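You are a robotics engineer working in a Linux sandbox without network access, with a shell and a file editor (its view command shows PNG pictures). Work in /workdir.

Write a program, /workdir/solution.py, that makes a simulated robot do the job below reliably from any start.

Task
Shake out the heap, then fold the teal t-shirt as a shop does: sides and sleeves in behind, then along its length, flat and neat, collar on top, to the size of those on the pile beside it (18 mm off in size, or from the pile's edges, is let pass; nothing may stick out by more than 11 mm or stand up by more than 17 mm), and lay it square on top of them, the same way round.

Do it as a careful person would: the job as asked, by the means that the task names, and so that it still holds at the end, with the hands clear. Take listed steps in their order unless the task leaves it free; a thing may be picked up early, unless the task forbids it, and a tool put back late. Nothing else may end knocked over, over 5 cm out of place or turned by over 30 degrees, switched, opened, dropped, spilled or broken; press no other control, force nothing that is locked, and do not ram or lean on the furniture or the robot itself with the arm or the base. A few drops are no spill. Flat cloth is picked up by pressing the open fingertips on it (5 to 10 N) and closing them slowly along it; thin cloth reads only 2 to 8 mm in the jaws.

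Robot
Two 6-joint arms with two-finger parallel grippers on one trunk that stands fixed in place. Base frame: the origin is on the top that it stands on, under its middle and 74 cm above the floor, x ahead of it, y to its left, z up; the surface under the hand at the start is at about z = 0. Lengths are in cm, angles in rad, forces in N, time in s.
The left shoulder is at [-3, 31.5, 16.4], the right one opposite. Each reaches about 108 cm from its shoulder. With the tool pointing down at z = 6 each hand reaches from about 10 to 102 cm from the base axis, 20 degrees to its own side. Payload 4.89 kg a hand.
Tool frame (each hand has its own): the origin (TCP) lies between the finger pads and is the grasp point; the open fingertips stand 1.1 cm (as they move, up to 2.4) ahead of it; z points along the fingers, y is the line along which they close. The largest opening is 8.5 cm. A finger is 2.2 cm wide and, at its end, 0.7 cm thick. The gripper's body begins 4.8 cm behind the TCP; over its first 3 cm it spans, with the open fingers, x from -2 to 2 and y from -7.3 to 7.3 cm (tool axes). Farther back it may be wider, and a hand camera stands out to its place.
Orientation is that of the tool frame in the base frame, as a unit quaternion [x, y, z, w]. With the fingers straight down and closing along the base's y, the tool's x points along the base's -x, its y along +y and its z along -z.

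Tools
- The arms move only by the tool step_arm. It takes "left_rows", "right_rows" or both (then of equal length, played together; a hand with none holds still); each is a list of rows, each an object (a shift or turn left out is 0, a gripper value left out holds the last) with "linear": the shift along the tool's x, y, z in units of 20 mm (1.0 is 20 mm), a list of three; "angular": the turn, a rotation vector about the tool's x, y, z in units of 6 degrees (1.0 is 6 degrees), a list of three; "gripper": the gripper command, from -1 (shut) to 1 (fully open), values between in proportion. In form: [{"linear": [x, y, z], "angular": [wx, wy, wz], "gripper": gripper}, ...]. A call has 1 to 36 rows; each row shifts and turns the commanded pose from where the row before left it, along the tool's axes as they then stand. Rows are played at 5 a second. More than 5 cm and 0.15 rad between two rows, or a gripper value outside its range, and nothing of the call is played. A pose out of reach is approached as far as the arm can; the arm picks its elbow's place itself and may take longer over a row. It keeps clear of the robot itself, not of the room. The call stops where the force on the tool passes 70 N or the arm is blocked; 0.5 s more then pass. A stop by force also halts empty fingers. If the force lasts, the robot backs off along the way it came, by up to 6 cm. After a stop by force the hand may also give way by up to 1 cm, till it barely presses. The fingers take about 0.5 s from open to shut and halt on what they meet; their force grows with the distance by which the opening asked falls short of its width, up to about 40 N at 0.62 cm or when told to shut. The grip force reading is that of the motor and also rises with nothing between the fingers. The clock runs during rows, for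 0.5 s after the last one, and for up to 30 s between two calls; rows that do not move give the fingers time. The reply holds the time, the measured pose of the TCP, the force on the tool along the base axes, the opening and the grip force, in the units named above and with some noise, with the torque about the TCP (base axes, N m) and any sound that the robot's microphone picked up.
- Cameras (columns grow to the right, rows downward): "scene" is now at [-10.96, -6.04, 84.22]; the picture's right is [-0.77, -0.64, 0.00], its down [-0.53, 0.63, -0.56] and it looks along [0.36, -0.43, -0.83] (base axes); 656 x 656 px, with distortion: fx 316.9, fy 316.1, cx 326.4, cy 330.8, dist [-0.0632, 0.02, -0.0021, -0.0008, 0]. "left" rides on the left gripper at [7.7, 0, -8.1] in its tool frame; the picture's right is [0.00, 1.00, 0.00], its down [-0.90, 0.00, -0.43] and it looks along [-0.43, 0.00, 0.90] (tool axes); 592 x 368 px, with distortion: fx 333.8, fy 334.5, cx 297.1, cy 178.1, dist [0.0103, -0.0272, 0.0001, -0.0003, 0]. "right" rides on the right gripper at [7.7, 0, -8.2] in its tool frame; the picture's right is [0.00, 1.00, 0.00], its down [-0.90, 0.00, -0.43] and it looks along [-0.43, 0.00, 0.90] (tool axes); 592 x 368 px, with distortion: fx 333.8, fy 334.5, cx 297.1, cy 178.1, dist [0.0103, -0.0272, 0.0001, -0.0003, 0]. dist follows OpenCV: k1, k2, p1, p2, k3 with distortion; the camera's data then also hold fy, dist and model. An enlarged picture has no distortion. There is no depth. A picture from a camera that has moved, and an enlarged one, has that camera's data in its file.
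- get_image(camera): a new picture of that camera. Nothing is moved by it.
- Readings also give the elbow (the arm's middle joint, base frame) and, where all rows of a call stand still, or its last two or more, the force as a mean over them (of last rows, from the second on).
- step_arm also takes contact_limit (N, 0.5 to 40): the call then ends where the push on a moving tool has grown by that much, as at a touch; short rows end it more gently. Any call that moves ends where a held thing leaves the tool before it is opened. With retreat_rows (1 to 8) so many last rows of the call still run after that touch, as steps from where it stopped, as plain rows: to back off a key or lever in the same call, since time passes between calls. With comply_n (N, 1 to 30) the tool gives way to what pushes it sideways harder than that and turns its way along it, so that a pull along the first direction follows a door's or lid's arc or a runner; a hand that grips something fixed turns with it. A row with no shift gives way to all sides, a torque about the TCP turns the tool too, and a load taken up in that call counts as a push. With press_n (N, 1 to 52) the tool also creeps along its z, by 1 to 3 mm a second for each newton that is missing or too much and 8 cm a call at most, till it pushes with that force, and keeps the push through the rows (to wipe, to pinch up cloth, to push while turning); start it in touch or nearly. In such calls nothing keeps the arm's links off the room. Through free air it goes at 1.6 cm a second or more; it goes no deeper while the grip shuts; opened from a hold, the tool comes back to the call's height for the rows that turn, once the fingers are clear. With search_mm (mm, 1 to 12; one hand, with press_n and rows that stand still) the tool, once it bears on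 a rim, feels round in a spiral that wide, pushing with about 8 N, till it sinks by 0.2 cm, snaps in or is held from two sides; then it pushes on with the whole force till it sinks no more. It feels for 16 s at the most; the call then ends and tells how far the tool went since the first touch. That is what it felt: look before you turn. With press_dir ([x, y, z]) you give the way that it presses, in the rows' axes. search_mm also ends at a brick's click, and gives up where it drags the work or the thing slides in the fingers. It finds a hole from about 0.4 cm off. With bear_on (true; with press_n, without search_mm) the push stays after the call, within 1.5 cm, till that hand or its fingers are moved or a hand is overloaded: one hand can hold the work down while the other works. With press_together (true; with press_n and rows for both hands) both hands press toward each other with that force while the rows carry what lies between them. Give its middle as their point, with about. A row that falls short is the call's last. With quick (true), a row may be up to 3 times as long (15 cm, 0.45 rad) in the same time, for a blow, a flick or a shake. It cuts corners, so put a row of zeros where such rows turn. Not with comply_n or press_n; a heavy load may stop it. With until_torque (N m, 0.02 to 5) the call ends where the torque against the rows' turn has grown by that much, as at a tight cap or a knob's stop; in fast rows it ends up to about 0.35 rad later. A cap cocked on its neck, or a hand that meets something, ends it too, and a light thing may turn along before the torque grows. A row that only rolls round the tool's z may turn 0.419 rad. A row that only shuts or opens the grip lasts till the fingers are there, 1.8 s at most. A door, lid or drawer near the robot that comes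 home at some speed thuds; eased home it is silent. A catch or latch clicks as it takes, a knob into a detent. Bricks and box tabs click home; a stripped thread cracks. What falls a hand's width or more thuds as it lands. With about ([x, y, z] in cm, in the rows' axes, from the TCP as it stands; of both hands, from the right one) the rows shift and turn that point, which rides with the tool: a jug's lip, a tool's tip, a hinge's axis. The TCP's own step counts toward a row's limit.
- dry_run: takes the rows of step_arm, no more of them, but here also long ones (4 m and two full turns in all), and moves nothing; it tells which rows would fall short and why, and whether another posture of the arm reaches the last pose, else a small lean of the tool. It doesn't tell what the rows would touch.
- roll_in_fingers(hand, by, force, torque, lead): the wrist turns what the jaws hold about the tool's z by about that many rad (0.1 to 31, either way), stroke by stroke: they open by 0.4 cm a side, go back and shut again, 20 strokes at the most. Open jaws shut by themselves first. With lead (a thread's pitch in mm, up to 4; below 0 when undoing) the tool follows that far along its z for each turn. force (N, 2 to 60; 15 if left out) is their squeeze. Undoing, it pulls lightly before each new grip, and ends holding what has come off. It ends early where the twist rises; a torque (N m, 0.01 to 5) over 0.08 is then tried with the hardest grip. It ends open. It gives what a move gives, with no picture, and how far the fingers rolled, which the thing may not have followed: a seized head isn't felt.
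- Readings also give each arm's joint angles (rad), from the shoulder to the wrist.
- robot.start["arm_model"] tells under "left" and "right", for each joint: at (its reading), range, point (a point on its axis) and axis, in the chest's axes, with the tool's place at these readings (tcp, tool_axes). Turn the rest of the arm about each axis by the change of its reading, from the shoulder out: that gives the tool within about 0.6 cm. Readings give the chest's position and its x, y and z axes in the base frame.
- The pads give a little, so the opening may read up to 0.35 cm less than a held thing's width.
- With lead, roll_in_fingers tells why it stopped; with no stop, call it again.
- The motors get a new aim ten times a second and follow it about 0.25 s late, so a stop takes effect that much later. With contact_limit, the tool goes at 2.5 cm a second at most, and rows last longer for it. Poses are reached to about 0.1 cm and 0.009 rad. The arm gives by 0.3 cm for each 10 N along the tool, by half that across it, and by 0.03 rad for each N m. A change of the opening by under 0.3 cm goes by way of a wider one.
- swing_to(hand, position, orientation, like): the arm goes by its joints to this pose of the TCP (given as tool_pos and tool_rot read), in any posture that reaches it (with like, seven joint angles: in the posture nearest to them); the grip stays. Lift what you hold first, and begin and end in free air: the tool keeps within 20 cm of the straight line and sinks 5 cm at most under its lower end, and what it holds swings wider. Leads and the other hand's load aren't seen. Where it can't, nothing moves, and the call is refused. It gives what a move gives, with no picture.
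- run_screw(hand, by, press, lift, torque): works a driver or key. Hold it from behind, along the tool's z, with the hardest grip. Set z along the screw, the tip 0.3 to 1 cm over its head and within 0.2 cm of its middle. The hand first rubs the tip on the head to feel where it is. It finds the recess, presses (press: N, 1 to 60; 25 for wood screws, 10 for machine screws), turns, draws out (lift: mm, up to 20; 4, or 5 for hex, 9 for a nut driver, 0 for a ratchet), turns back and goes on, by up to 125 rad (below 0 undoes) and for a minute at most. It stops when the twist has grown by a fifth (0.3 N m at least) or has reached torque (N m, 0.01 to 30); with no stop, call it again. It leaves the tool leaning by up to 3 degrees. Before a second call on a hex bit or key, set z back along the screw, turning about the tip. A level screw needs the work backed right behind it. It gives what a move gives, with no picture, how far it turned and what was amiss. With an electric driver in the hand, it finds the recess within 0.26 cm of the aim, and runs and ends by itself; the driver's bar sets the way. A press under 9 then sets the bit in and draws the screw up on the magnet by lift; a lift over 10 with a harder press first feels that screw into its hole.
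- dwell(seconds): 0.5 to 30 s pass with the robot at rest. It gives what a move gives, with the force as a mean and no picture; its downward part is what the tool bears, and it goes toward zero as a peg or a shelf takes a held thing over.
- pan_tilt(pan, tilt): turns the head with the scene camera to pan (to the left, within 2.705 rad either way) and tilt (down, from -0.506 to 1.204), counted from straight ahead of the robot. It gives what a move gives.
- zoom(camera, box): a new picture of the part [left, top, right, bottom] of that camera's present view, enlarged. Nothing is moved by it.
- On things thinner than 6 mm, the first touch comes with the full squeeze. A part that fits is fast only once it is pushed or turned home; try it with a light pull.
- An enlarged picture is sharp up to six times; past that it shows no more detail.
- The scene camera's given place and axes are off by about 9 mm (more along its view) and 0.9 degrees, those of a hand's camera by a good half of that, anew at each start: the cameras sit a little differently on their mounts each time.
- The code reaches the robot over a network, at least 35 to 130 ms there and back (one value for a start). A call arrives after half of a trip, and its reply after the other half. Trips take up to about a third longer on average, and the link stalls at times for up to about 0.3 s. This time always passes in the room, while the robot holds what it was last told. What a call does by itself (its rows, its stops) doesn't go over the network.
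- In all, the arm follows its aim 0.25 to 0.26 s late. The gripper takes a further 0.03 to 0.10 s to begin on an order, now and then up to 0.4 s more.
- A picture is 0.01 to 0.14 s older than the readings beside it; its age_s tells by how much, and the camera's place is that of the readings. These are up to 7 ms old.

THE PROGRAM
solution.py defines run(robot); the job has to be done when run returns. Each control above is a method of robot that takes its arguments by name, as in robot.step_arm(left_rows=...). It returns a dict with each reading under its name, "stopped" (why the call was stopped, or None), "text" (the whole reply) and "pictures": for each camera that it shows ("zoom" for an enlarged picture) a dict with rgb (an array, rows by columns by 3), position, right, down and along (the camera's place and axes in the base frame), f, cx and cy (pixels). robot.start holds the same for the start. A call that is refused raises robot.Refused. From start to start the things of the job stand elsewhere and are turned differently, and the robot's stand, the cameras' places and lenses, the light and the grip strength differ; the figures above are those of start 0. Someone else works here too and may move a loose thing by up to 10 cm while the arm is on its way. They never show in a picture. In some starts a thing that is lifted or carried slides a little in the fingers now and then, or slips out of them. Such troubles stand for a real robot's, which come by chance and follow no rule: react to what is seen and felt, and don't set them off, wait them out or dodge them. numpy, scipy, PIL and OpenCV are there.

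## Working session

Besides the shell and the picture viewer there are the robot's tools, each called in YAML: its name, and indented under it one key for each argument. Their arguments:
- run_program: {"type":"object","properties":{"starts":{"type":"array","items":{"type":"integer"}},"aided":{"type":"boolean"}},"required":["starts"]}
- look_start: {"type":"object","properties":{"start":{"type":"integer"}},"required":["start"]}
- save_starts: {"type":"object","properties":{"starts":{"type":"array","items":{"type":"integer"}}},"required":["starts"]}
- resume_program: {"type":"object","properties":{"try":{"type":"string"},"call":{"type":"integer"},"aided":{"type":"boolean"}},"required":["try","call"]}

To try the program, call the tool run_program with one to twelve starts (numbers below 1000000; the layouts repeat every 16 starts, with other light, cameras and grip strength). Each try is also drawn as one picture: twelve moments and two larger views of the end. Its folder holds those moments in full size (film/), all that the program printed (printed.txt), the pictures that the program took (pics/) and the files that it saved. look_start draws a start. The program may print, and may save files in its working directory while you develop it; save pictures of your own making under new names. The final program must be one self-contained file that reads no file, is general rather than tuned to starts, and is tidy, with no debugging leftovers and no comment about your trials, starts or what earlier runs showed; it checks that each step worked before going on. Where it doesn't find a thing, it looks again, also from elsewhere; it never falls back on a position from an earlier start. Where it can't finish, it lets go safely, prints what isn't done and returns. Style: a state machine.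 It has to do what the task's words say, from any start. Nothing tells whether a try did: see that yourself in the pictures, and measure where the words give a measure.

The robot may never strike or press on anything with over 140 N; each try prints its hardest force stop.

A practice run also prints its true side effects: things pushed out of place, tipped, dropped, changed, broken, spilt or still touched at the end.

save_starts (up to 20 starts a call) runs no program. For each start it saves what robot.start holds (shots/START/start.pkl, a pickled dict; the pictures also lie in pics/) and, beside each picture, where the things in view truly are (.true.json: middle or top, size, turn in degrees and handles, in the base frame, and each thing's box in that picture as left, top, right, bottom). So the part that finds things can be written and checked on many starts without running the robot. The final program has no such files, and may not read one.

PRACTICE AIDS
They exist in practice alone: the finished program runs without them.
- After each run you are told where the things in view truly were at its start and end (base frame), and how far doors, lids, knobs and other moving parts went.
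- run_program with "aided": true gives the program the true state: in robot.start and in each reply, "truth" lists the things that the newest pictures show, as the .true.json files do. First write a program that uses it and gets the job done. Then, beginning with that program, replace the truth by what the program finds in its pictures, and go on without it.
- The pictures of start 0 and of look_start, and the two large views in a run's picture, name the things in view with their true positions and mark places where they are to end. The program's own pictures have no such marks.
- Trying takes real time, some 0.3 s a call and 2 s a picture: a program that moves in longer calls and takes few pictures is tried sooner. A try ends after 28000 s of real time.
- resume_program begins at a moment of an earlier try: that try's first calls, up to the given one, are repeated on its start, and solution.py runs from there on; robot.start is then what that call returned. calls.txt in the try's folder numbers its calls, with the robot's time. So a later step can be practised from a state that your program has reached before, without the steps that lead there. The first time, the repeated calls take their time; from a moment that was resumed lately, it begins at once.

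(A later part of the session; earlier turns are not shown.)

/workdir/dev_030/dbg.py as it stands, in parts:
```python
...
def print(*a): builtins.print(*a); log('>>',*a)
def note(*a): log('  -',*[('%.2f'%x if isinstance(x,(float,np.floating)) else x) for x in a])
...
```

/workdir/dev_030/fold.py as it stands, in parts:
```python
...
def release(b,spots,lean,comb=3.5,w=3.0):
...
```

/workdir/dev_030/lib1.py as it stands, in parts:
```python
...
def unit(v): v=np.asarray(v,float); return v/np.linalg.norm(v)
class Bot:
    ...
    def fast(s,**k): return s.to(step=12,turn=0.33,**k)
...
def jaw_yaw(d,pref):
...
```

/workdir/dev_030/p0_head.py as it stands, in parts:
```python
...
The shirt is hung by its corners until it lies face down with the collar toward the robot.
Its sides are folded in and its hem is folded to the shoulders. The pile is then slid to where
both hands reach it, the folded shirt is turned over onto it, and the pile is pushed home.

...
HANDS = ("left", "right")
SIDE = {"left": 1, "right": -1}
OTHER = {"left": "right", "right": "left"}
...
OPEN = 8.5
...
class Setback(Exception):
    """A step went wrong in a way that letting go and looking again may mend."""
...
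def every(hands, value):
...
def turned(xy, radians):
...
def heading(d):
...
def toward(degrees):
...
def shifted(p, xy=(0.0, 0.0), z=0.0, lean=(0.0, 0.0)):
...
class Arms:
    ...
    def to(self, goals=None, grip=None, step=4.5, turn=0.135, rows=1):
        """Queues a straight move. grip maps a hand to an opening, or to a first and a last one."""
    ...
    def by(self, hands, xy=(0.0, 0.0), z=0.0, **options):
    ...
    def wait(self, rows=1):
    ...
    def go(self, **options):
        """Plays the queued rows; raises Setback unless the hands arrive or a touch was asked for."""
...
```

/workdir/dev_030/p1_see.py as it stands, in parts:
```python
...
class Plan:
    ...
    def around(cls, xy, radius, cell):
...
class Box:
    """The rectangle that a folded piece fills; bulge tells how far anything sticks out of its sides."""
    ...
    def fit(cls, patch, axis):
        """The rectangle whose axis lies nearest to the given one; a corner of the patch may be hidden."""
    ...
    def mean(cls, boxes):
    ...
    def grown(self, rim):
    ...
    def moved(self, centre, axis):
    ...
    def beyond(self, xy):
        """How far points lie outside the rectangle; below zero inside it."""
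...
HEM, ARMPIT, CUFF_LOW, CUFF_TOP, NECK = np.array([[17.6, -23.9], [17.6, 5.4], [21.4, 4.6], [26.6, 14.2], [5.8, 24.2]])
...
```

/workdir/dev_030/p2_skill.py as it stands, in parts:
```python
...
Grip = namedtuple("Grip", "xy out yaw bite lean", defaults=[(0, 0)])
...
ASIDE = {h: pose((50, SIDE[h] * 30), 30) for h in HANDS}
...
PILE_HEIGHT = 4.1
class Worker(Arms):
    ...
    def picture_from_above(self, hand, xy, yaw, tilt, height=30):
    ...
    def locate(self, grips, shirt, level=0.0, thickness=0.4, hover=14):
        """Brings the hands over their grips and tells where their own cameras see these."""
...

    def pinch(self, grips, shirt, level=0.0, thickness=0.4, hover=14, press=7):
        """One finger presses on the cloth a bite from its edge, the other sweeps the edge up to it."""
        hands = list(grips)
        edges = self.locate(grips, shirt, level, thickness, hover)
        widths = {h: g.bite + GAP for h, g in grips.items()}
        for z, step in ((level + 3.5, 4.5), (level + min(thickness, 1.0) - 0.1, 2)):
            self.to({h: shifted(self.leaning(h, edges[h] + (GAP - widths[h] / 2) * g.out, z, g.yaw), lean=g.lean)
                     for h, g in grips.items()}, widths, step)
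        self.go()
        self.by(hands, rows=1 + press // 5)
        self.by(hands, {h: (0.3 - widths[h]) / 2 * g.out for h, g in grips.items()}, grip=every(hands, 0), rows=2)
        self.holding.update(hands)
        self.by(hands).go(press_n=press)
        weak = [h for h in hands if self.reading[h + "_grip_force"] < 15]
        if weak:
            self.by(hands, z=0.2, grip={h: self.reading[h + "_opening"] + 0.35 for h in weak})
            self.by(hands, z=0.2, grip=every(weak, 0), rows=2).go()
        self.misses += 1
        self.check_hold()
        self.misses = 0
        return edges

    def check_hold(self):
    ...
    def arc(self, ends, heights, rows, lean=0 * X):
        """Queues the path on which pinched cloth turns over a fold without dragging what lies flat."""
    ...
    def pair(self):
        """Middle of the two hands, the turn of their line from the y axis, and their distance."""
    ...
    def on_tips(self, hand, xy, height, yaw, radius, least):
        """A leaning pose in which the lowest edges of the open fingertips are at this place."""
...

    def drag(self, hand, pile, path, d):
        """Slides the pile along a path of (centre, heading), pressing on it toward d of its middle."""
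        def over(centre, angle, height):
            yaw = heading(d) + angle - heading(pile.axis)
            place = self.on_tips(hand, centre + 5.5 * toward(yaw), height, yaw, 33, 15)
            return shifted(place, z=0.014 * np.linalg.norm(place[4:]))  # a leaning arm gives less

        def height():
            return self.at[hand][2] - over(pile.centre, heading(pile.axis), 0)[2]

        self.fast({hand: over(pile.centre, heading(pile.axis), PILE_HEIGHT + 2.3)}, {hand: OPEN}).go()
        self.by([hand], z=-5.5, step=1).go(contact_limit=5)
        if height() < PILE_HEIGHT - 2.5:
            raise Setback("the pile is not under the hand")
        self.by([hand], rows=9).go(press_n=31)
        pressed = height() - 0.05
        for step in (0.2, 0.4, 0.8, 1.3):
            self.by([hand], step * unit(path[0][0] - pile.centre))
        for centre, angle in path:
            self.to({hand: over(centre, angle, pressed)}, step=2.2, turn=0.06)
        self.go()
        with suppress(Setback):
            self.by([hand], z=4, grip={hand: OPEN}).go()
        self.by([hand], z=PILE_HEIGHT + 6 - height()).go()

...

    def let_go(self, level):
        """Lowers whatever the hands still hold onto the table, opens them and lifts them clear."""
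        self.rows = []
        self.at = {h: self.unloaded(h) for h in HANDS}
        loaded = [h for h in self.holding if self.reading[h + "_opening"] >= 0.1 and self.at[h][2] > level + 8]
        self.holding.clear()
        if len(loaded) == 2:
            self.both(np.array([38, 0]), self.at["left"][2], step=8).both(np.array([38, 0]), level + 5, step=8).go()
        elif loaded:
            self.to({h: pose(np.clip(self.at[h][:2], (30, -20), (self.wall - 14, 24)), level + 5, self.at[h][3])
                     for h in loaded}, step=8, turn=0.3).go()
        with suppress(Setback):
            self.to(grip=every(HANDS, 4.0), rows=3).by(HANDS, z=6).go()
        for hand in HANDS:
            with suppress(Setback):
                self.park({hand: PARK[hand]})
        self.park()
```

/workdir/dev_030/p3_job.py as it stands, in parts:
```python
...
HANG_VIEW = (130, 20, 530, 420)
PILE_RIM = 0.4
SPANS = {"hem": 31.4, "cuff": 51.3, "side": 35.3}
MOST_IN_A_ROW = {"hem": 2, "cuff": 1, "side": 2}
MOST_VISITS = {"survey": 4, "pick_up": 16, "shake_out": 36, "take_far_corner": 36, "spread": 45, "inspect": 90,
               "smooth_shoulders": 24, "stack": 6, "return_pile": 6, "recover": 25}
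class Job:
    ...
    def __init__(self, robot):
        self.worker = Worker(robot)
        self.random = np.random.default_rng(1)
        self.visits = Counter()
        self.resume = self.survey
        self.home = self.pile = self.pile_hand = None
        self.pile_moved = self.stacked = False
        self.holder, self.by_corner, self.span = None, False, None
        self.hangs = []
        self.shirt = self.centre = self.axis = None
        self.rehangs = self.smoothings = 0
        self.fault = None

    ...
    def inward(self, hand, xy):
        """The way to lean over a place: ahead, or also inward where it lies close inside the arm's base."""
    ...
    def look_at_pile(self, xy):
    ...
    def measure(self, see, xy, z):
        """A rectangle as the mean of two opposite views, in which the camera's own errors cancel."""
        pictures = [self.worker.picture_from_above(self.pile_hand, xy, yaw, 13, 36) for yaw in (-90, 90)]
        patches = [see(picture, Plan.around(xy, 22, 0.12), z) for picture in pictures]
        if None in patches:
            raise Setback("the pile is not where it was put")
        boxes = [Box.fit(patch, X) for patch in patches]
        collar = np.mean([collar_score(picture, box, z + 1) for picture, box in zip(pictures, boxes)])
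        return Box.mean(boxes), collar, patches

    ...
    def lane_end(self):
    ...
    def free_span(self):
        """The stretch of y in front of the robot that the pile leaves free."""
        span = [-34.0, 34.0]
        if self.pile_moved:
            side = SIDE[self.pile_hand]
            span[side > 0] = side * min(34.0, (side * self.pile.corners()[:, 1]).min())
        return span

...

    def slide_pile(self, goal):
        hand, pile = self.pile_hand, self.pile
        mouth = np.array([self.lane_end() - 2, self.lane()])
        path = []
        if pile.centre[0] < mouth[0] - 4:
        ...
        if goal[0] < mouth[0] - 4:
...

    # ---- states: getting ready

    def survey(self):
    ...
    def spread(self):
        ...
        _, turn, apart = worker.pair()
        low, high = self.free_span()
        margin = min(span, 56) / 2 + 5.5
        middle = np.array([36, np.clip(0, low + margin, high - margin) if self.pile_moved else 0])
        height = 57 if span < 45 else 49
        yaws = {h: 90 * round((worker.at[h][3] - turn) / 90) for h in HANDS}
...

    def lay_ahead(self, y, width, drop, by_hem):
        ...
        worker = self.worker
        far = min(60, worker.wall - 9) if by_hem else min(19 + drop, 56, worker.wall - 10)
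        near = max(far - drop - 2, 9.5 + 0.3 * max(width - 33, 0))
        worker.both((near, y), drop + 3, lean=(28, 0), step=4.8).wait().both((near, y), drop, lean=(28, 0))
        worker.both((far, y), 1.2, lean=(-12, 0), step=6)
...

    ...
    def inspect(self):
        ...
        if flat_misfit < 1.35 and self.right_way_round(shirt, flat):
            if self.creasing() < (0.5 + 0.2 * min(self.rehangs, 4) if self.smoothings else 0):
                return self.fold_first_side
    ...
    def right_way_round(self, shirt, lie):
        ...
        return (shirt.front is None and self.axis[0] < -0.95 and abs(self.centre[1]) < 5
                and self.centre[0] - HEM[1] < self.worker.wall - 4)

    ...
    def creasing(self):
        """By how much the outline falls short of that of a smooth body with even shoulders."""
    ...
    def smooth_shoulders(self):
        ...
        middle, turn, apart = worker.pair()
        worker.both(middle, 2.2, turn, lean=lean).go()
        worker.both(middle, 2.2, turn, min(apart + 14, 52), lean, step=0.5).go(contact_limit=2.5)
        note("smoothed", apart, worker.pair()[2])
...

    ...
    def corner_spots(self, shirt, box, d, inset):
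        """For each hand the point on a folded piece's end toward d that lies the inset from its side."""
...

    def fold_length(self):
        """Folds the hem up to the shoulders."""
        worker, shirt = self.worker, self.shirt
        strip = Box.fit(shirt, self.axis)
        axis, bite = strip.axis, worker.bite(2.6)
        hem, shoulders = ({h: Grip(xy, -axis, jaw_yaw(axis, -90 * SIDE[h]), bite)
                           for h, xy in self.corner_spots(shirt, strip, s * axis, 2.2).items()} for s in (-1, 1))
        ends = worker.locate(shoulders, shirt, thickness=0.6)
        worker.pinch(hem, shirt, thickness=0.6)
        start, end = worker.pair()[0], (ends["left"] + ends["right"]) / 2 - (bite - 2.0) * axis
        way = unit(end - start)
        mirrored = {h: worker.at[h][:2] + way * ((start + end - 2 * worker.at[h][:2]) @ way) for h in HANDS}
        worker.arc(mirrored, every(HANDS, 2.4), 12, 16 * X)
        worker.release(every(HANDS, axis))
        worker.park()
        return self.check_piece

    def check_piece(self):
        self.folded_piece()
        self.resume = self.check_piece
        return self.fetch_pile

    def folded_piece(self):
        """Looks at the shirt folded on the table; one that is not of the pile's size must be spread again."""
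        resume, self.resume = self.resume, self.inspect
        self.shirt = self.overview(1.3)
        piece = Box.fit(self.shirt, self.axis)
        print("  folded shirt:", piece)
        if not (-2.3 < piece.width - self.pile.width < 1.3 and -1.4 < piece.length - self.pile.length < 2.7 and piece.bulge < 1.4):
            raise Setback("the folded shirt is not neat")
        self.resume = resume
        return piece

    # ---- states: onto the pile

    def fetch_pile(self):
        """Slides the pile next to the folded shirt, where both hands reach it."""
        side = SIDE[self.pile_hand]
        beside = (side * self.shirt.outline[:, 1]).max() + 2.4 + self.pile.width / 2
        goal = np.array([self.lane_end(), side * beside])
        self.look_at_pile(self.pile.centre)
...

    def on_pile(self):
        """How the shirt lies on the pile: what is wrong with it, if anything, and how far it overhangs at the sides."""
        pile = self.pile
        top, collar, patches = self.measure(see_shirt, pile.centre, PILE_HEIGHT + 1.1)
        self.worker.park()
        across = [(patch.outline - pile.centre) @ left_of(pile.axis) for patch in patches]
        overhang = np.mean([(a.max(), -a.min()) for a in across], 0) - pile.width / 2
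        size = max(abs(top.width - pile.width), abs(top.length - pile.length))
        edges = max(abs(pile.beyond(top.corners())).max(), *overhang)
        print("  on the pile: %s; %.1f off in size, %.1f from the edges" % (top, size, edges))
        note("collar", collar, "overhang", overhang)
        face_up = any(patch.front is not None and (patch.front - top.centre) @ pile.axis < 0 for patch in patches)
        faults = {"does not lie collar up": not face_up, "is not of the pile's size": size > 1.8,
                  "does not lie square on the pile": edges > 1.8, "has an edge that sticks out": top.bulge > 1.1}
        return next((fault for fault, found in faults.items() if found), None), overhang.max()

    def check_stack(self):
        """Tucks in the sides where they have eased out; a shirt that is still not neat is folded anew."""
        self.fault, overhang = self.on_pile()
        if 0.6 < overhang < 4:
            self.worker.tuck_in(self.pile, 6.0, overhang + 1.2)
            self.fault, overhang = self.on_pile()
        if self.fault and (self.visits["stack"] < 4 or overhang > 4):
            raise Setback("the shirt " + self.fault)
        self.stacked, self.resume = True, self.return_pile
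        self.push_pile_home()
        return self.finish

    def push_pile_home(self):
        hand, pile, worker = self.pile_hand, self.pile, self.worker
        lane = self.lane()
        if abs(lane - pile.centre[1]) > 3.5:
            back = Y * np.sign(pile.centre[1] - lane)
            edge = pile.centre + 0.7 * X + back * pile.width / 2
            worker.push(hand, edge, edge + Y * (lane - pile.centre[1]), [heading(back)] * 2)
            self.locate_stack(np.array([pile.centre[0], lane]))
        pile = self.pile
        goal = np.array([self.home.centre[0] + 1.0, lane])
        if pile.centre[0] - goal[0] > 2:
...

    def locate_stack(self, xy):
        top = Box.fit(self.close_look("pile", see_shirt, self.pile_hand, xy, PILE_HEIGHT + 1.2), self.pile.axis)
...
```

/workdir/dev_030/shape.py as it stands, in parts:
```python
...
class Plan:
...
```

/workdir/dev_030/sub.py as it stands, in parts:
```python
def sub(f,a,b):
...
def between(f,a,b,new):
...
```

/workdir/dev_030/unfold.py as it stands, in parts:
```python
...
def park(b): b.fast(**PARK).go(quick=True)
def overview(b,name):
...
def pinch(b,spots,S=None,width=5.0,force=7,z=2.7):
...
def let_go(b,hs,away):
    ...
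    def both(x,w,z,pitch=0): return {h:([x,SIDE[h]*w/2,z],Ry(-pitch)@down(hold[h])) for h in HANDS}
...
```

View /workdir/pics/m.png

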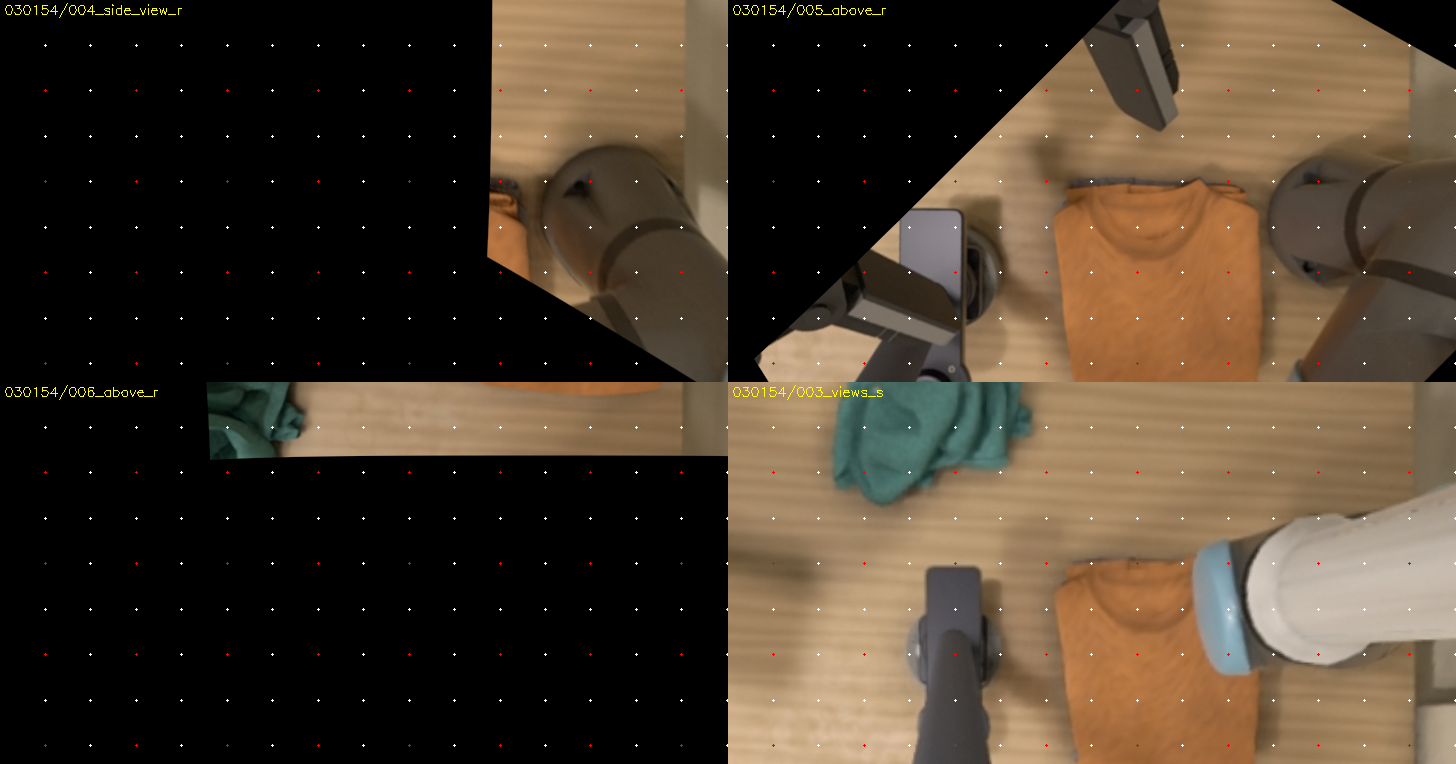

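```bash
cd /workdir; python3 dev/seq.py 030 | cut -c1-420; for s in 60 61 62 63 64 66 67 68 71; do echo == $s; grep -E '  - (flat|smoothed)' runs/030_start$s/log.txt | cut -c4-120; done
```

```text
154 SHAKE SHAKE cor57 RECOV [015 2.89/0.13] cuf53 [019 2.15/0.92] hem34F CHANG hem33 [027 0.39/0.22] cuf44 [031 1.95/0.05] hem33 [035 0.18/0.12] [038 0.31/0.06] [041 0.32/0.08] hem34 [045 1.79/0.67] SHAKE RECOV [048 3.60/0.76] SHAKE cor49 [053 2.62/0.44] hem29F [057 0.68/0.18] hem34 [061 0.40/0.22] RECOV GIVE
155 SHAKE SHAKE cor54 RECOV [015 3.62/0.84] SHAKE cor42F [020 3.68/0.70] SHAKE RECOV [023 4.29/1.52] SHAKE cor44 [028 3.35/1.01] SHAKE cor49F [033 1.65/0.24] sid39 [037 1.35/0.49] hem32F RECOV [041 2.59/0.94] SHAKE cor57 [046 2.73/0.06] cuf53 [050 1.93/0.19] hem32 [054 0.23/0.09] RECOV [057 0.29/0.09] RECOV [060 0.37/0.09] cuf43 GIVE
60 SHAKE SHAKE cor54 [016 2.82/0.33] sid39 [020 1.21/0.66] hem30 [024 1.10/0.40] [027 0.78/0.41] hem33 [031 0.72/0.32] [034 0.49/0.29] [037 0.47/0.27] cuf44 [041 2.10/0.11] hem34 [045 0.53/0.16] [048 0.17/0.07] FOLD_ RECOV STACK RECOV GIVE
61 SHAKE SHAKE cor58 [015 2.82/0.12] cuf53 [019 2.45/0.11] hem34 [023 0.42/0.16] [026 0.71/0.30] [029 0.60/0.18] hem33 [033 0.45/0.24] FOLD_ RECOV STACK FINI
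62 SHAKE SHAKE cor45 [015 3.51/0.22] sid36F [019 0.91/0.38] hem33F CHANG hem33 [027 0.57/0.14] [030 0.83/0.29] [033 0.76/0.23] hem29 [037 3.03/0.66] SHAKE cor52 [042 2.74/0.08] cuf49 [046 2.17/0.07] hem31 [050 0.24/0.09] [053 0.24/0.08] FOLD_ STACK FINI
63 SHAKE SHAKE cor54 [015 2.82/0.93] SHAKE cor52 [020 3.20/0.35] hem22F [024 2.96/0.77] SHAKE cor52F [029 3.06/0.25] hem33F CHANG hem30 [037 1.76/0.42] hem29 [041 1.70/0.42] sid39 [045 1.21/0.39] hem32F CHANG RECOV RECOV SHAKE SHAKE cor54F [061 2.73/0.17] cuf34 [065 1.34/0.45] SHAKE cor53F GIVE
64 SHAKE SHAKE cor47 [015 3.29/0.22] sid40 [019 0.97/0.45] hem32 [023 0.28/0.15] FOLD_ STACK FINI
65 SHAKE SHAKE cor45 [015 3.31/0.18] sid39F [019 0.80/0.29] hem35F CHANG hem34 [027 0.54/0.27] cuf48 [031 1.79/0.06] hem33 [035 0.40/0.09] [038 0.53/0.24] [041 0.50/0.17] cuf52 [045 2.01/0.82] hem32 [049 0.41/0.20] [052 0.34/0.13] [055 0.41/0.14] hem34 RECOV GIVE
66 SHAKE SHAKE cor50 [015 3.64/0.27] sid39F [019 2.95/1.01] SHAKE cor53 [024 2.49/0.49] cuf52 [028 2.19/0.10] hem34F CHANG hem31 [036 0.36/0.17] FOLD_ STACK FINI
67 SHAKE SHAKE cor53 [015 2.42/0.12] cuf52 [019 2.18/0.07] hem33 [023 0.41/0.13] [026 0.95/0.40] [029 0.99/0.38] hem31 [033 0.48/0.21] FOLD_ STACK FINI
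68 SHAKE SHAKE cor58 [017 2.80/0.10] cuf53 [021 2.28/0.12] hem33 [025 0.27/0.20] [028 0.30/0.08] [031 0.53/0.14] hem33 [035 0.57/0.27] [038 0.52/0.32] FOLD_ RECOV SHAKE SHAKE cor51 [062 2.82/0.05] hem31 [066 1.33/0.50] [069 1.24/0.63] [072 1.26/0.63] sid39 [076 0.57/0.23] hem34 [080 0.51/0.25] GIVE
71 SHAKE SHAKE cor54F [015 3.36/0.63] sid39 [019 0.55/0.34] hem29 [023 0.62/0.19] [026 0.50/0.29] [029 0.56/0.30] hem28 [033 0.40/0.16] FOLD_ STACK FINI
== 60
 flat [40.8   3.46] [-1.   0.1] faults [ 0.95 -1.02  1.6   1.25 -0.16]
 smoothed 30.52 40.90
 flat [41.07  3.23] [-1.    0.04] faults [ 0.12 -0.92  1.57  1.29 -0.36]
 smoothed 32.18 39.99
 flat [40.29  3.64] [-1.    0.08] faults [-0.14 -0.09  0.78  0.27 -0.49]
 smoothed 38.81 42.78
 flat [39.79  4.31] [-1.   0.1] faults [-0.25 -0.24  1.11  0.51 -0.42]
 flat [39.77  0.86] [-1.   -0.06] faults [-0.09 -1.21 -0.13  0.05  1.48]
 smoothed 38.68 51.91
 flat [38.78  3.59] [-1.   -0.04] faults [-0.35 -0.83 -0.29 -1.04 -0.65]
== 61
 flat [38.4   0.34] [-1.    0.03] faults [ 0.07 -0.62  0.14 -0.45 -0.4 ]
 smoothed 43.12 51.35
 flat [36.07  1.4 ] [-1.    0.02] faults [-0.14 -0.57  3.53  0.42 -0.47]
 smoothed 47.43 51.83
 flat [35.94  1.35] [-1.    0.02] faults [-0.01 -0.52  3.13  0.36 -0.46]
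 flat [38.39 -1.68] [-0.99 -0.1 ] faults [-0.99 -1.05 -0.25 -0.79 -0.39]
== 62
 flat [40.11  0.7 ] [-1.   -0.02] faults [ 0.33 -1.25 -0.48 -0.77  1.56]
 smoothed 37.82 51.99
 flat [38.08 -1.09] [-1.   -0.04] faults [ 0.32 -0.97  3.56 -0.72 -0.13]
 smoothed 48.42 51.98
 flat [37.76 -0.71] [-1.   -0.04] faults [ 0.38 -0.88  3.46 -0.84 -0.4 ]
 flat [39.57 -0.4 ] [-1.   -0.04] faults [-0.46 -1.06 -1.07 -0.74  0.3 ]
 smoothed 42.24 52.14
 flat [37.82  0.64] [-1. -0.] faults [-0.79 -0.49  0.46 -0.75 -0.29]
== 63
== 64
 flat [40.62  0.4 ] [-1.   -0.05] faults [-0.8  -1.29 -1.05 -0.59 -0.35]
== 66
 flat [39.23 -0.3 ] [-1.   -0.02] faults [-0.84 -0.84 -0.82 -0.97 -0.46]
== 67
 flat [38.31 -2.31] [-1.   -0.05] faults [-0.06 -0.94 -0.49 -0.35  0.52]
 smoothed 41.15 51.92
 flat [35.93 -0.91] [-1.   -0.02] faults [-0.72 -0.66  4.22 -0.97 -0.13]
 smoothed 47.42 52.05
 flat [35.17 -1.16] [-1.   -0.02] faults [-0.69 -0.69  4.47 -1.26  0.12]
 flat [38.12  1.19] [-1.    0.05] faults [-0.41 -1.22 -0.49 -0.49 -0.22]
== 68
 flat [35.25  0.87] [-1. -0.] faults [-0.05 -0.54  0.27 -0.24 -0.31]
 smoothed 46.51 52.04
 flat [34.93  1.93] [-1.  0.] faults [-0.51 -0.19  0.81  0.43 -0.55]
 smoothed 48.68 52.03
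 flat [34.32  2.23] [-1. -0.] faults [-0.38 -0.23  2.21 -0.49 -0.57]
 flat [33.91  1.87] [-1.   -0.03] faults [ 0.21 -1.07  0.02 -0.65 -0.65]
 smoothed 35.99 40.89
 flat [33.36  2.66] [-1.  0.] faults [-0.44 -0.95  0.62 -0.85 -0.54]
 flat [36.81  0.54] [-1.  -0.1] faults [ 1.91  0.42  1.11 -0.5  -0.18]
 smoothed 34.74 41.64
 flat [36.35  1.34] [-0.99 -0.13] faults [ 0.94  1.14  1.93 -0.12 -0.56]
 smoothed 37.78 42.57
 flat [35.3   0.37] [-0.99 -0.13] faults [ 2.16 -0.63  2.98  0.82 -0.54]
 flat [34.27  1.43] [-1.   -0.02] faults [-0.38 -1.08  0.1  -0.31 -0.48]
 smoothed 38.37 43.92
== 71
 flat [38.32  0.47] [-1.    0.01] faults [ 0.71 -1.   -0.18 -0.27  1.76]
 smoothed 37.21 46.43
 flat [36.42  2.69] [-1.    0.07] faults [ 0.54 -0.46  1.02  0.17 -0.52]
 smoothed 42.76 46.88
 flat [35.54  4.16] [-1.    0.09] faults [ 0.47 -0.56  1.31  0.07 -0.16]
 flat [39.66  0.67] [-1. -0.] faults [-0.28 -1.18 -0.91 -0.81 -0.3 ]
```

```bash
cd /workdir; for s in 154 155; do echo == $s; grep -E '  - (flat|smoothed)|setback|pile:' runs/030_start$s/log.txt | cut -c4-170; done; grep -A12 'pic 054' runs/030_start155/log.txt | cut -c1-200; python3 dev/ov.py m 0 68 -42 36 0.17 0.5 3 runs/030_start154/027_*.pkl runs/030_start154/035_*.pkl runs/030_start154/061_*.pkl runs/030_start155/054_*.pkl runs/030_start155/060_*.pkl runs/030_start65/027_*.pkl
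```

```text
== 154
  pile: 21.1 x 24.0 at (-1.8, -21.7) heading 4, bulge 0.4
  pile: 20.9 x 23.8 at (40.9, -37.6) heading 0, bulge 0.3
  setback: stopped in row 16 (right hand): the force on the tool passed its limit at 70 N (the readings are from after the stop); the commanded pose is now the measure
 flat [33.5  -1.09] [-1.   -0.01] faults [-0.71 -1.45  0.05  0.05 -0.27]
 smoothed 43.68 51.84
 flat [31.97 -2.43] [-1.   -0.04] faults [-1.   -0.33  0.71 -1.14 -0.47]
 smoothed 48.25 51.99
 flat [31.63 -2.48] [-1.   -0.03] faults [-0.99 -0.56  0.89 -0.74 -0.44]
  setback: no corner of the shirt is in reach
 flat [32.83  1.75] [-1.    0.02] faults [ 0.37 -0.96 -0.65 -1.18  0.6 ]
  setback: the right hand holds nothing
  pile: 21.0 x 24.0 at (40.0, -39.2) heading -9, bulge 0.2
== 155
  pile: 21.4 x 24.3 at (1.6, -21.2) heading 13, bulge 0.3
  pile: 21.2 x 24.1 at (40.5, -37.0) heading 0, bulge 0.4
  setback: stopped in row 18 (right hand): the force on the tool passed its limit at 70 N (the readings are from after the stop); the commanded pose is now the measure
  setback: no corner of the shirt is in reach
  setback: a hand did not get where it was sent
 flat [34.01 -0.57] [-1.   -0.02] faults [-0.86 -1.39 -1.38 -0.52  0.62]
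  setback: the left hand holds nothing
 flat [34.02 -0.38] [-1.   -0.01] faults [-0.95 -1.26 -1.19 -0.37  1.41]
  setback: the left hand holds nothing
 flat [34.03 -0.33] [-1.   -0.01] faults [-0.9  -1.22 -1.21 -0.4   2.89]
  pile: 21.1 x 24.3 at (39.0, -41.3) heading -23, bulge 0.3
   pic 054_inspect_s #215
>>   misfit flat 0.23, folded once 0.09
  - flat [34.01 -0.57] [-1.   -0.02] faults [-0.86 -1.39 -1.38 -0.52  0.62]
>> 354 s: smooth_shoulders
#216 locate<pinch t 357.7 r3198 | 21.0 24.7 14.5 F -0.2 0.1 0.0 o8.54 g0 | 25.6 -18.6 13.9 F 0.4 -0.1 -0.1 o8.49 g0
    ! stops so far: 1, the hardest at 70 N
   pic 055_aim_l #217
  - aim left [ 0.2 -0.4] 0.09
   pic 056_aim_r #218
  - aim right [-0.6  0. ] 0.12
#219 pinch<smooth_shoulders t 360.2 r3210 | 20.9 24.2 0.3 F 0.8 -0.5 1.2 o3.65 g0 | 20.8 -21.4 0.5 F 0.3 1.8 7.5 o3.74 g1
    ! stops so far: 1, the hardest at 70 N
#220 pinch<smooth_shoulders t 361.8 r3238 | 21.0 22.6 0.3 F -0.6 1.3 5.2 o0.04 g16 | 20.8 -19.9 0.6 F 1.1 -3.3 9.7 o0.17 g22
```

View /workdir/pics/m.png

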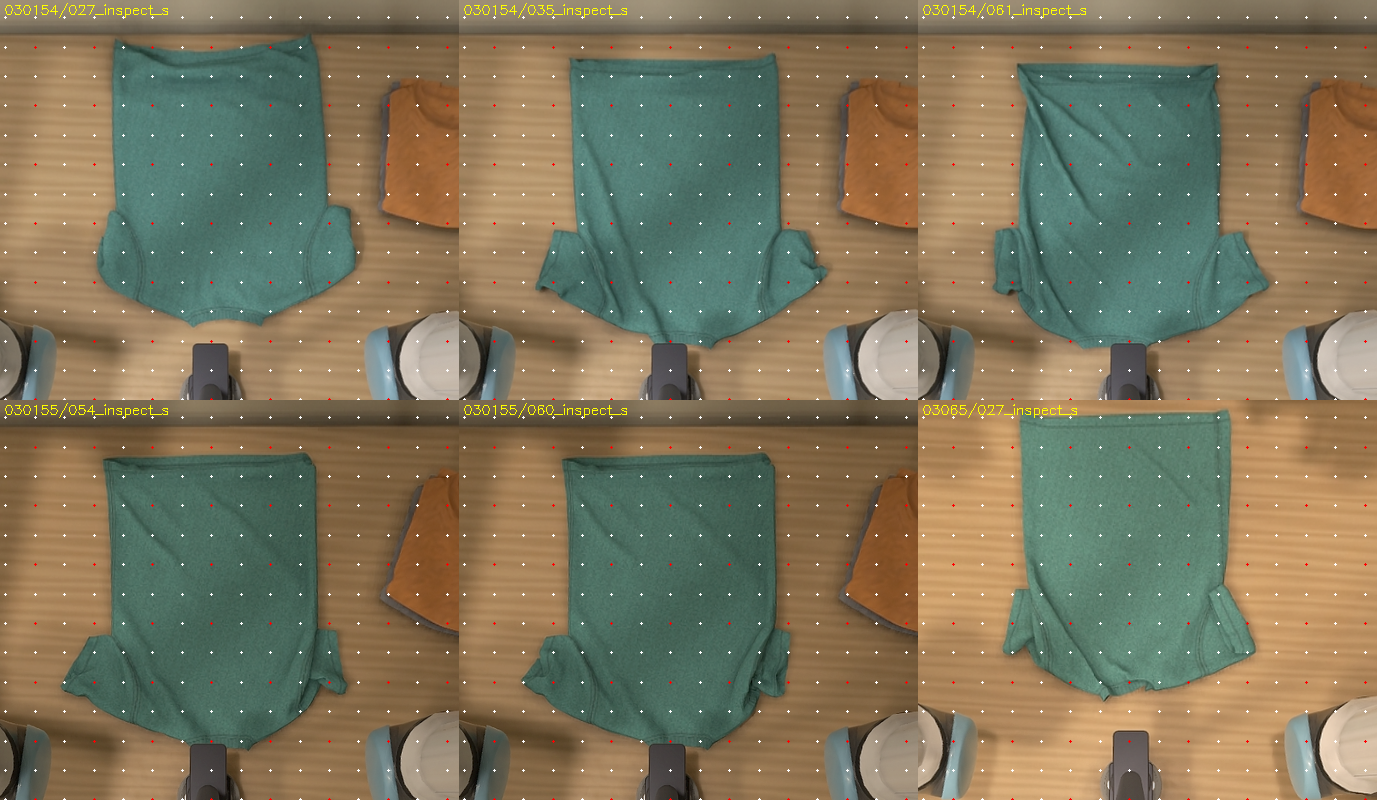

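```bash
cd /workdir; cat dev/sub.py; cat > /tmp/ed1.py <<'EOF'
import sys; sys.path.insert(0,'dev')
from sub import *
sub('0','''Its sides are folded in and its hem is folded to the shoulders. The pile is then slid to where
both hands reach it, the folded shirt is turned over onto it, and the pile is pushed home.''',
'''Its sides are folded in and its shoulders are folded over onto the hem. The pile is then slid to
where both hands reach it, the folded shirt is drawn up onto it, and the pile is pushed home.''')
sub('2','hover=14, press=7):','hover=14, press=8):')
sub('2','self.by(hands, rows=1 + press // 5)','self.by(hands, rows=3)')
between('2','    def drag(self, hand, pile, path, d):','    def let_go(self, level):','''    def follow(self, hand, path, place):
        """Takes the hand along a path of (xy, heading), in calls that each gather speed gently."""
        points = np.array([(*xy, angle) for xy, angle in path])
        along = np.r_[0, np.cumsum(np.linalg.norm(np.diff(points, axis=0) * (1, 1, 0.6), axis=1))]
        done = 0.0
        while done < along[-1]:
            for step in [0.2, 0.4, 0.8, 1.3] + [2.2] * 30:
                if done < along[-1]:
                    done += step
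                    x, y, angle = (np.interp(done, along, column) for column in points.T)
                    self.to({hand: place(np.array([x, y]), angle)})
            self.go()

    def drag(self, hand, pile, path, d):
        """Slides the pile along a path of (centre, heading), pressing on it toward d of its middle."""
        def over(centre, angle, height):
            yaw = heading(d) + angle - heading(pile.axis)
            place = self.on_tips(hand, centre + 5.5 * toward(yaw), height, yaw, 33, 15)
            return shifted(place, z=0.014 * np.linalg.norm(place[4:]))  # a leaning arm gives less

        def height():
            return self.at[hand][2] - over(*start, 0)[2]

        start = pile.centre, heading(pile.axis)
        self.fast({hand: over(*start, PILE_HEIGHT + 2.3)}, {hand: OPEN}).go()
        self.by([hand], z=-5.5, step=1).go(contact_limit=5)
        if height() < PILE_HEIGHT - 2.5:
            raise Setback("the pile is not under the hand")
        self.by([hand], rows=9).go(press_n=31)
        pressed = height() - 0.05
        self.follow(hand, [start, *path], lambda centre, angle: over(centre, angle, pressed))
        with suppress(Setback):
            self.by([hand], z=4, grip={hand: OPEN}).go()
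        self.by([hand], z=PILE_HEIGHT + 6 - height()).go()

    def push(self, hand, path):
        """Pushes with both open fingertips just over the table, along a path of (xy, the way that they lean)."""
        def tips(xy, yaw, height):
            return self.on_tips(hand, xy, height, yaw, 25, 19)

        start, yaw = path[0]
        behind = start + 2.5 * toward(yaw), yaw
        self.fast({hand: tips(*behind, 16)}, {hand: OPEN - 0.5}).to({hand: tips(*behind, 0.8)}).go()
        self.by([hand], z=-1.6, step=0.3).go(contact_limit=3)
        height = self.at[hand][2] - tips(*behind, 0)[2] + 0.15
        self.to({hand: tips(*behind, height)})
        self.follow(hand, [behind, *path], lambda xy, angle: tips(xy, angle, height))
        self.by([hand], 2 * toward(path[-1][1]), grip={hand: OPEN}).by([hand], z=14).go()

''')
sub('3','PILE_RIM = 0.4\n','PILE_RIM = 0.4\nBASE_RADIUS, MAST_RADIUS = 7.5, 5.0\nFINGER_ROOM = 3.3\n')
sub('3','self.shirt = self.centre = self.axis = None','self.shirt = self.centre = self.axis = self.piece = None')
between('3','        pictures = [self.worker.picture_from_above(self.pile_hand, xy, yaw, 13, 36)','        boxes = [Box.fit(patch, X)','''        other = OTHER[self.pile_hand]
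        self.worker.fast({other: ASIDE[other]})
        pictures = [self.worker.picture_from_above(self.pile_hand, xy, yaw, 13, 36) for yaw in (-90, 90)]
        patches = [see(picture, Plan.around(xy, 22, 0.12), z) for picture in pictures]
        if None in patches:
            raise Setback("what was to be measured is not there")
''')
between('3','    def slide_pile(self, goal):','    # ---- states: getting ready','''    def route(self, start, goal, headings, things=()):
        """Places and headings by which the pile gets across the table, clear of the robot and of other things."""
        posts = ((self.worker.base[self.pile_hand], BASE_RADIUS), (0 * X, MAST_RADIUS))
        points = np.vstack([centre + radius * toward(a) for centre, radius in posts for a in range(0, 360, 15)] + list(things))

        def cost(option):
            shift, angle = option
            room = self.pile.moved(xy + shift * X, toward(angle)).beyond(points).min()
            return 0.04 * abs(shift) + 0.02 * abs(angle - headings[0]) - min(room, 2.6)

        path, xy = [], start
        for left in range(int(abs(goal[1] - start[1]) / 2.5), 1, -1):
            xy = xy + (goal - xy) / left
            shift, angle = min(((s, a) for s in np.arange(-14, 8, 0.5) for a in headings), key=cost)
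            xy = xy + shift * X
            path.append((xy, angle))
        return path + [(goal, headings[0])]

    def slide_pile(self, goal, axis=X, things=()):
        hand, pile = self.pile_hand, self.pile
        mouth = np.array([self.lane_end() - 2, self.lane()])
        leaves, enters = (xy[0] < mouth[0] - 4 and abs(xy[1] - mouth[1]) < 8 for xy in (pile.centre, goal))
        headings = heading(axis) - SIDE[hand] * np.arange(0, 25, 8)
        path = self.route(mouth if leaves else pile.centre, mouth if enters else goal, headings, things)
        if leaves:
            swing = np.sign(mouth[1] - self.worker.base[hand][1]) * 0.35 * pile.length * abs(pile.axis[1])
            path[:0] = [(np.array([pile.centre[0] + 7, mouth[1] + swing]), 0.7 * heading(pile.axis)), (mouth, 0.0)]
        if enters:
            path += [(np.array([goal[0] + 6, mouth[1]]), 0.0), (goal, 0.0)]
        self.pile_moved = True
        self.worker.drag(hand, pile, path, toward(self.inward(hand, self.home.centre) * (leaves or enters)))
        self.pile = pile.moved(goal, axis)

''')
between('3','        low, high = self.free_span()\n        margin','        height = 57 if span','''        side = SIDE[self.pile_hand]
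        middle = np.array([36, side * min(-1.0, side * self.free_span()[side > 0] - min(span, 56) / 2 - 5.5 * self.pile_moved)])
''')
sub('3','far = min(60, worker.wall - 9) if by_hem','far = min(60, worker.wall - 8) if by_hem')
sub('3','''        near = max(far - drop - 2, 9.5 + 0.3 * max(width - 33, 0))
        worker.both((near, y), drop + 3, lean=(28, 0), step=4.8).wait().both((near, y), drop, lean=(28, 0))''',
'''        near = max(far - drop - 2, 9.5 + 0.3 * max(width - 33, 0)), np.clip(y, -1.5, 1.5)
        worker.both(near, drop + 3, lean=(28, 0), step=4.8).wait().both(near, drop, lean=(28, 0))''')
sub('3','if self.creasing() < (0.5 + 0.2 * min(self.rehangs, 4) if self.smoothings else 0):','if self.creasing() < 0.6 + 0.2 * min(self.rehangs, 4):')
sub('3','and self.centre[0] - HEM[1] < self.worker.wall - 4)','and 55.5 < self.centre[0] - HEM[1] < self.worker.wall - 2.5)')
sub('3','''        worker.both(middle, 2.2, turn, lean=lean).go()
        worker.both(middle, 2.2, turn, min(apart + 14, 52), lean, step=0.5).go(contact_limit=2.5)''','''        worker.both(middle, 1.8, turn, lean=lean).go()
        worker.both(middle, 1.8, turn, np.clip(48, apart + 1, apart + 14), lean, step=0.5).go(contact_limit=2.5)''')
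between('3','    def fold_length(self):','    def on_pile(self):','''    def fold_length(self):
        """Folds the shoulders over onto the hem, which turns the collar up."""
        worker, shirt = self.worker, self.shirt
        strip = Box.fit(shirt, self.axis)
        axis, bite = strip.axis, worker.bite(3.4)
        hem, shoulders = ({h: Grip(xy, s * axis, jaw_yaw(axis, -90 * SIDE[h]), bite)
                           for h, xy in self.corner_spots(shirt, strip, s * axis, 2.2).items()} for s in (-1, 1))
        ends = worker.locate(hem, shirt, thickness=0.6)
        worker.pinch(shoulders, shirt, thickness=0.6)
        start, end = worker.pair()[0], (ends["left"] + ends["right"]) / 2 + (bite + 0.3) * axis
        way = unit(end - start)
        mirrored = {h: worker.at[h][:2] + way * ((start + end - 2 * worker.at[h][:2]) @ way) for h in HANDS}
        worker.arc(mirrored, every(HANDS, 1.9), 12, -16 * X)
        worker.release(every(HANDS, -axis), 2.5)
        worker.park()
        return self.check_piece

    def check_piece(self):
        """Measures the shirt folded on the table; one that is not of the pile's size must be spread again."""
        self.resume = self.inspect
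        self.piece, _, patches = self.measure(see_shirt, self.overview(1.3).centre, 1.0)
        print("  folded shirt:", self.piece)
        fault = self.fault_of(self.piece, patches, 0.3)
        if fault:
            raise Setback("the folded shirt " + fault)
        self.resume = self.check_piece
        return self.fetch_pile

    def fault_of(self, piece, patches, slack=0.0):
        """What is wrong with the folded shirt itself, if anything."""
        if not any(patch.front is not None and (patch.front - piece.centre) @ piece.axis < 0 for patch in patches):
            return "does not lie collar up"
        if max(abs(piece.width - self.pile.width), abs(piece.length - self.pile.length)) > 1.8 + slack:
            return "is not of the pile's size"
        return "has an edge that sticks out" if piece.bulge > 1.1 + slack else None

    # ---- states: onto the pile

    def fetch_pile(self):
        """Slides the pile in between the robot and the folded shirt, where both hands reach it."""
        piece = self.piece
        goal = piece.centre - piece.axis * ((piece.length + self.pile.length) / 2 + FINGER_ROOM)
        goal += piece.axis * max(0, MAST_RADIUS + 0.6 + self.pile.length / 2 - goal @ piece.axis)
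        corners = piece.corners()[[0, 1, 3, 2, 0]]
        rim = [np.linspace(a, b, 12) for a, b in zip(corners, corners[1:])]
        self.look_at_pile(self.pile.centre)
        for _ in range(3):
            self.slide_pile(goal, piece.axis, rim)
            top, collar, _ = self.measure(see_pile, goal, PILE_HEIGHT - 1)
            self.pile = top.grown(PILE_RIM)
            print("  pile:", self.pile)
            note("collar", collar, "goal", goal, heading(piece.axis))
            if collar < 0.8:
                print("  the pile's collar faces the robot, and the shirt cannot be drawn onto it that way")
                return self.give_up
            along, across = turned(self.pile.centre - goal, -np.radians(heading(piece.axis)))
            if -2.5 < along < 0.7 and abs(across) < 1.3 and self.pile.axis @ piece.axis > 0.997:
                self.worker.park()
                return self.stack
        raise Setback("the pile did not come along")

    def stack(self):
        """Takes the folded shirt by its fold and draws it up onto the pile."""
        worker, pile = self.worker, self.pile
        shirt = self.overview(1.0)
        piece = Box.fit(shirt, X)
        if abs(piece.width - self.piece.width) + abs(piece.length - self.piece.length) > 3:
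            raise Setback("the folded shirt has been disturbed")
        axis, bite = piece.axis, worker.bite(3.2)
        grips = {h: Grip(xy, -axis, jaw_yaw(axis, -90 * SIDE[h]), bite)
                 for h, xy in self.corner_spots(shirt, piece, -axis, 2.4).items()}
        worker.pinch(grips, shirt, thickness=1.0, press=9)
        middle, turn, _ = worker.pair()
        held = np.mean([g.xy + bite * axis for g in grips.values()], 0) - piece.centre
        swing = heading(pile.axis) - heading(self.piece.axis)
        goal = pile.centre + turned(held, np.radians(heading(pile.axis) - heading(axis)))
        self.resume = self.check_stack
        worker.both(middle - axis, 7, turn, step=2.2)
        worker.both(goal + 20 * pile.axis, 11, turn + swing, step=2.4)
        worker.both(goal + 10 * pile.axis, 11, turn + swing, step=2.4).go()
        worker.check_hold()
        worker.both(goal, PILE_HEIGHT + 1.2, turn + swing, lean=(12, 0), step=1.8)
        worker.release(every(HANDS, -pile.axis), 2)
        worker.park()
        return self.check_stack

''')
between('3','    def on_pile(self):','    def locate_stack(self, xy):','''    def on_pile(self):
        """What is wrong with the way that the shirt lies on the pile, if anything."""
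        pile = self.pile
        top, _, patches = self.measure(see_shirt, pile.centre, PILE_HEIGHT + 1.0)
        edges = np.mean([pile.beyond(patch.outline).max() for patch in patches])
        edges = max(edges, abs(pile.beyond(top.corners())).max())
        print("  on the pile: %s; %.1f from the edges" % (top, edges))
        return self.fault_of(top, patches) or ("does not lie square on the pile" if edges > 1.8 else None)

    def check_stack(self):
        """A shirt that is not neat on the pile is folded anew."""
        self.resume = self.inspect
        self.fault = self.on_pile()
        if self.fault and self.visits["stack"] < 4:
            raise Setback("the shirt " + self.fault)
        self.stacked, self.resume = True, self.return_pile
        self.push_pile_home()
        return self.finish

    def push_pile_home(self):
        hand, pile, worker = self.pile_hand, self.pile, self.worker
        lane = self.lane()
        if abs(lane - pile.centre[1]) > 3.5:
            back = Y * np.sign(pile.centre[1] - lane)
            ahead = np.clip(self.lane_end() - pile.centre[0], 0, 0.25 * abs(lane - pile.centre[1]))
            goal = np.array([pile.centre[0] + ahead, lane])
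            edge = back * pile.width / 2 + X * (0.7 - pile.width / 2 * ahead / abs(lane - pile.centre[1]))
            path = [(pile.centre, 0.0), *self.route(pile.centre, goal, [0.0])]
            worker.push(hand, [(centre + edge, heading(back)) for centre, _ in path])
            self.locate_stack(goal)
        pile = self.pile
        goal = np.array([self.home.centre[0] + 1.0, lane])
        if pile.centre[0] - goal[0] > 2:
            path = [(pile.centre, heading(pile.axis)), (goal, np.clip(heading(self.home.axis), -8, 8) / 2)]
            worker.push(hand, [(centre + (pile.length / 2 + 1.2) * toward(angle), angle) for centre, angle in path])
            self.locate_stack(goal)

''')
EOF
python3 /tmp/ed1.py; cat dev/mock.py | head -60
```

```text
def sub(f,a,b):
    f='/workdir/dev/'+{'0':'p0_head.py','1':'p1_see.py','2':'p2_skill.py','3':'p3_job.py'}.get(f,f)
    s=open(f).read(); assert s.count(a)==1,(f,s.count(a),a); open(f,'w').write(s.replace(a,b))
def between(f,a,b,new):
    f='/workdir/dev/'+{'0':'p0_head.py','1':'p1_see.py','2':'p2_skill.py','3':'p3_job.py'}.get(f,f)
    s=open(f).read(); assert s.count(a)==1,(f,s.count(a),a); i=s.index(a); j=s.index(b,i+1) if b else len(s); open(f,'w').write(s[:i]+new+s[j:])
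# dry check of a program against a kinematic stand-in that replays saved pictures
import sys, os, pickle, glob, numpy as np
from scipy.spatial.transform import Rotation as Rot
class Mock:
    class Refused(Exception): pass
    def __init__(s,start,pics,truth=None):
        s.start=dict(start); s.o={k:v for k,v in start.items() if k not in('pictures','arm_model')}; s.pics=pics
        if truth: s.start['truth']=truth
        s.P={h:(np.array(start[h+'_tool_pos']),Rot.from_quat(start[h+'_tool_rot']).as_matrix()) for h in('left','right')}; s.trace=[]
    def out(s):
        for h,(p,R) in s.P.items(): s.o[h+'_tool_pos']=p.round(2).tolist(); s.o[h+'_tool_rot']=Rot.from_matrix(R).as_quat().tolist()
        return dict(s.o,pictures={})
    def step_arm(s,left_rows=None,right_rows=None,quick=False,**k):
        n=len(left_rows or right_rows); assert 1<=n<=36
        for i in range(n):
            for h,rows in(('left',left_rows),('right',right_rows)):
                if not rows: continue
                assert len(rows)==n; r=rows[i]; l=np.array(r.get('linear',[0,0,0]))*2; a=np.array(r.get('angular',[0,0,0]))*np.radians(6)
                assert np.linalg.norm(l)<=5*(3 if quick else 1)+1e-6 and np.linalg.norm(a)<=.15*(3 if quick else 1)+1e-6,(l,a,quick)
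                if 'gripper' in r: assert -1<=r['gripper']<=1; s.o[h+'_opening']=max(0.4,(r['gripper']+1)*4.25); s.o[h+'_grip_force']=25
                p,R=s.P[h]; s.P[h]=(p+R@l,R@Rot.from_rotvec(a).as_matrix())
            s.trace.append(dict(s.P))
        s.o['time_s']=round(s.o['time_s']+n*.2+.7,1); return s.out()
    def pan_tilt(s,**k): return s.out()
    dwell=pan_tilt
    def dry_run(s,**k): return dict(text='all rows can be reached',stopped=None)
    def get_image(s,camera): return dict(s.out(),pictures={camera:s.pics(camera,None)})
    def zoom(s,camera,box): return dict(s.out(),pictures={'zoom':s.pics(camera,box)})
```

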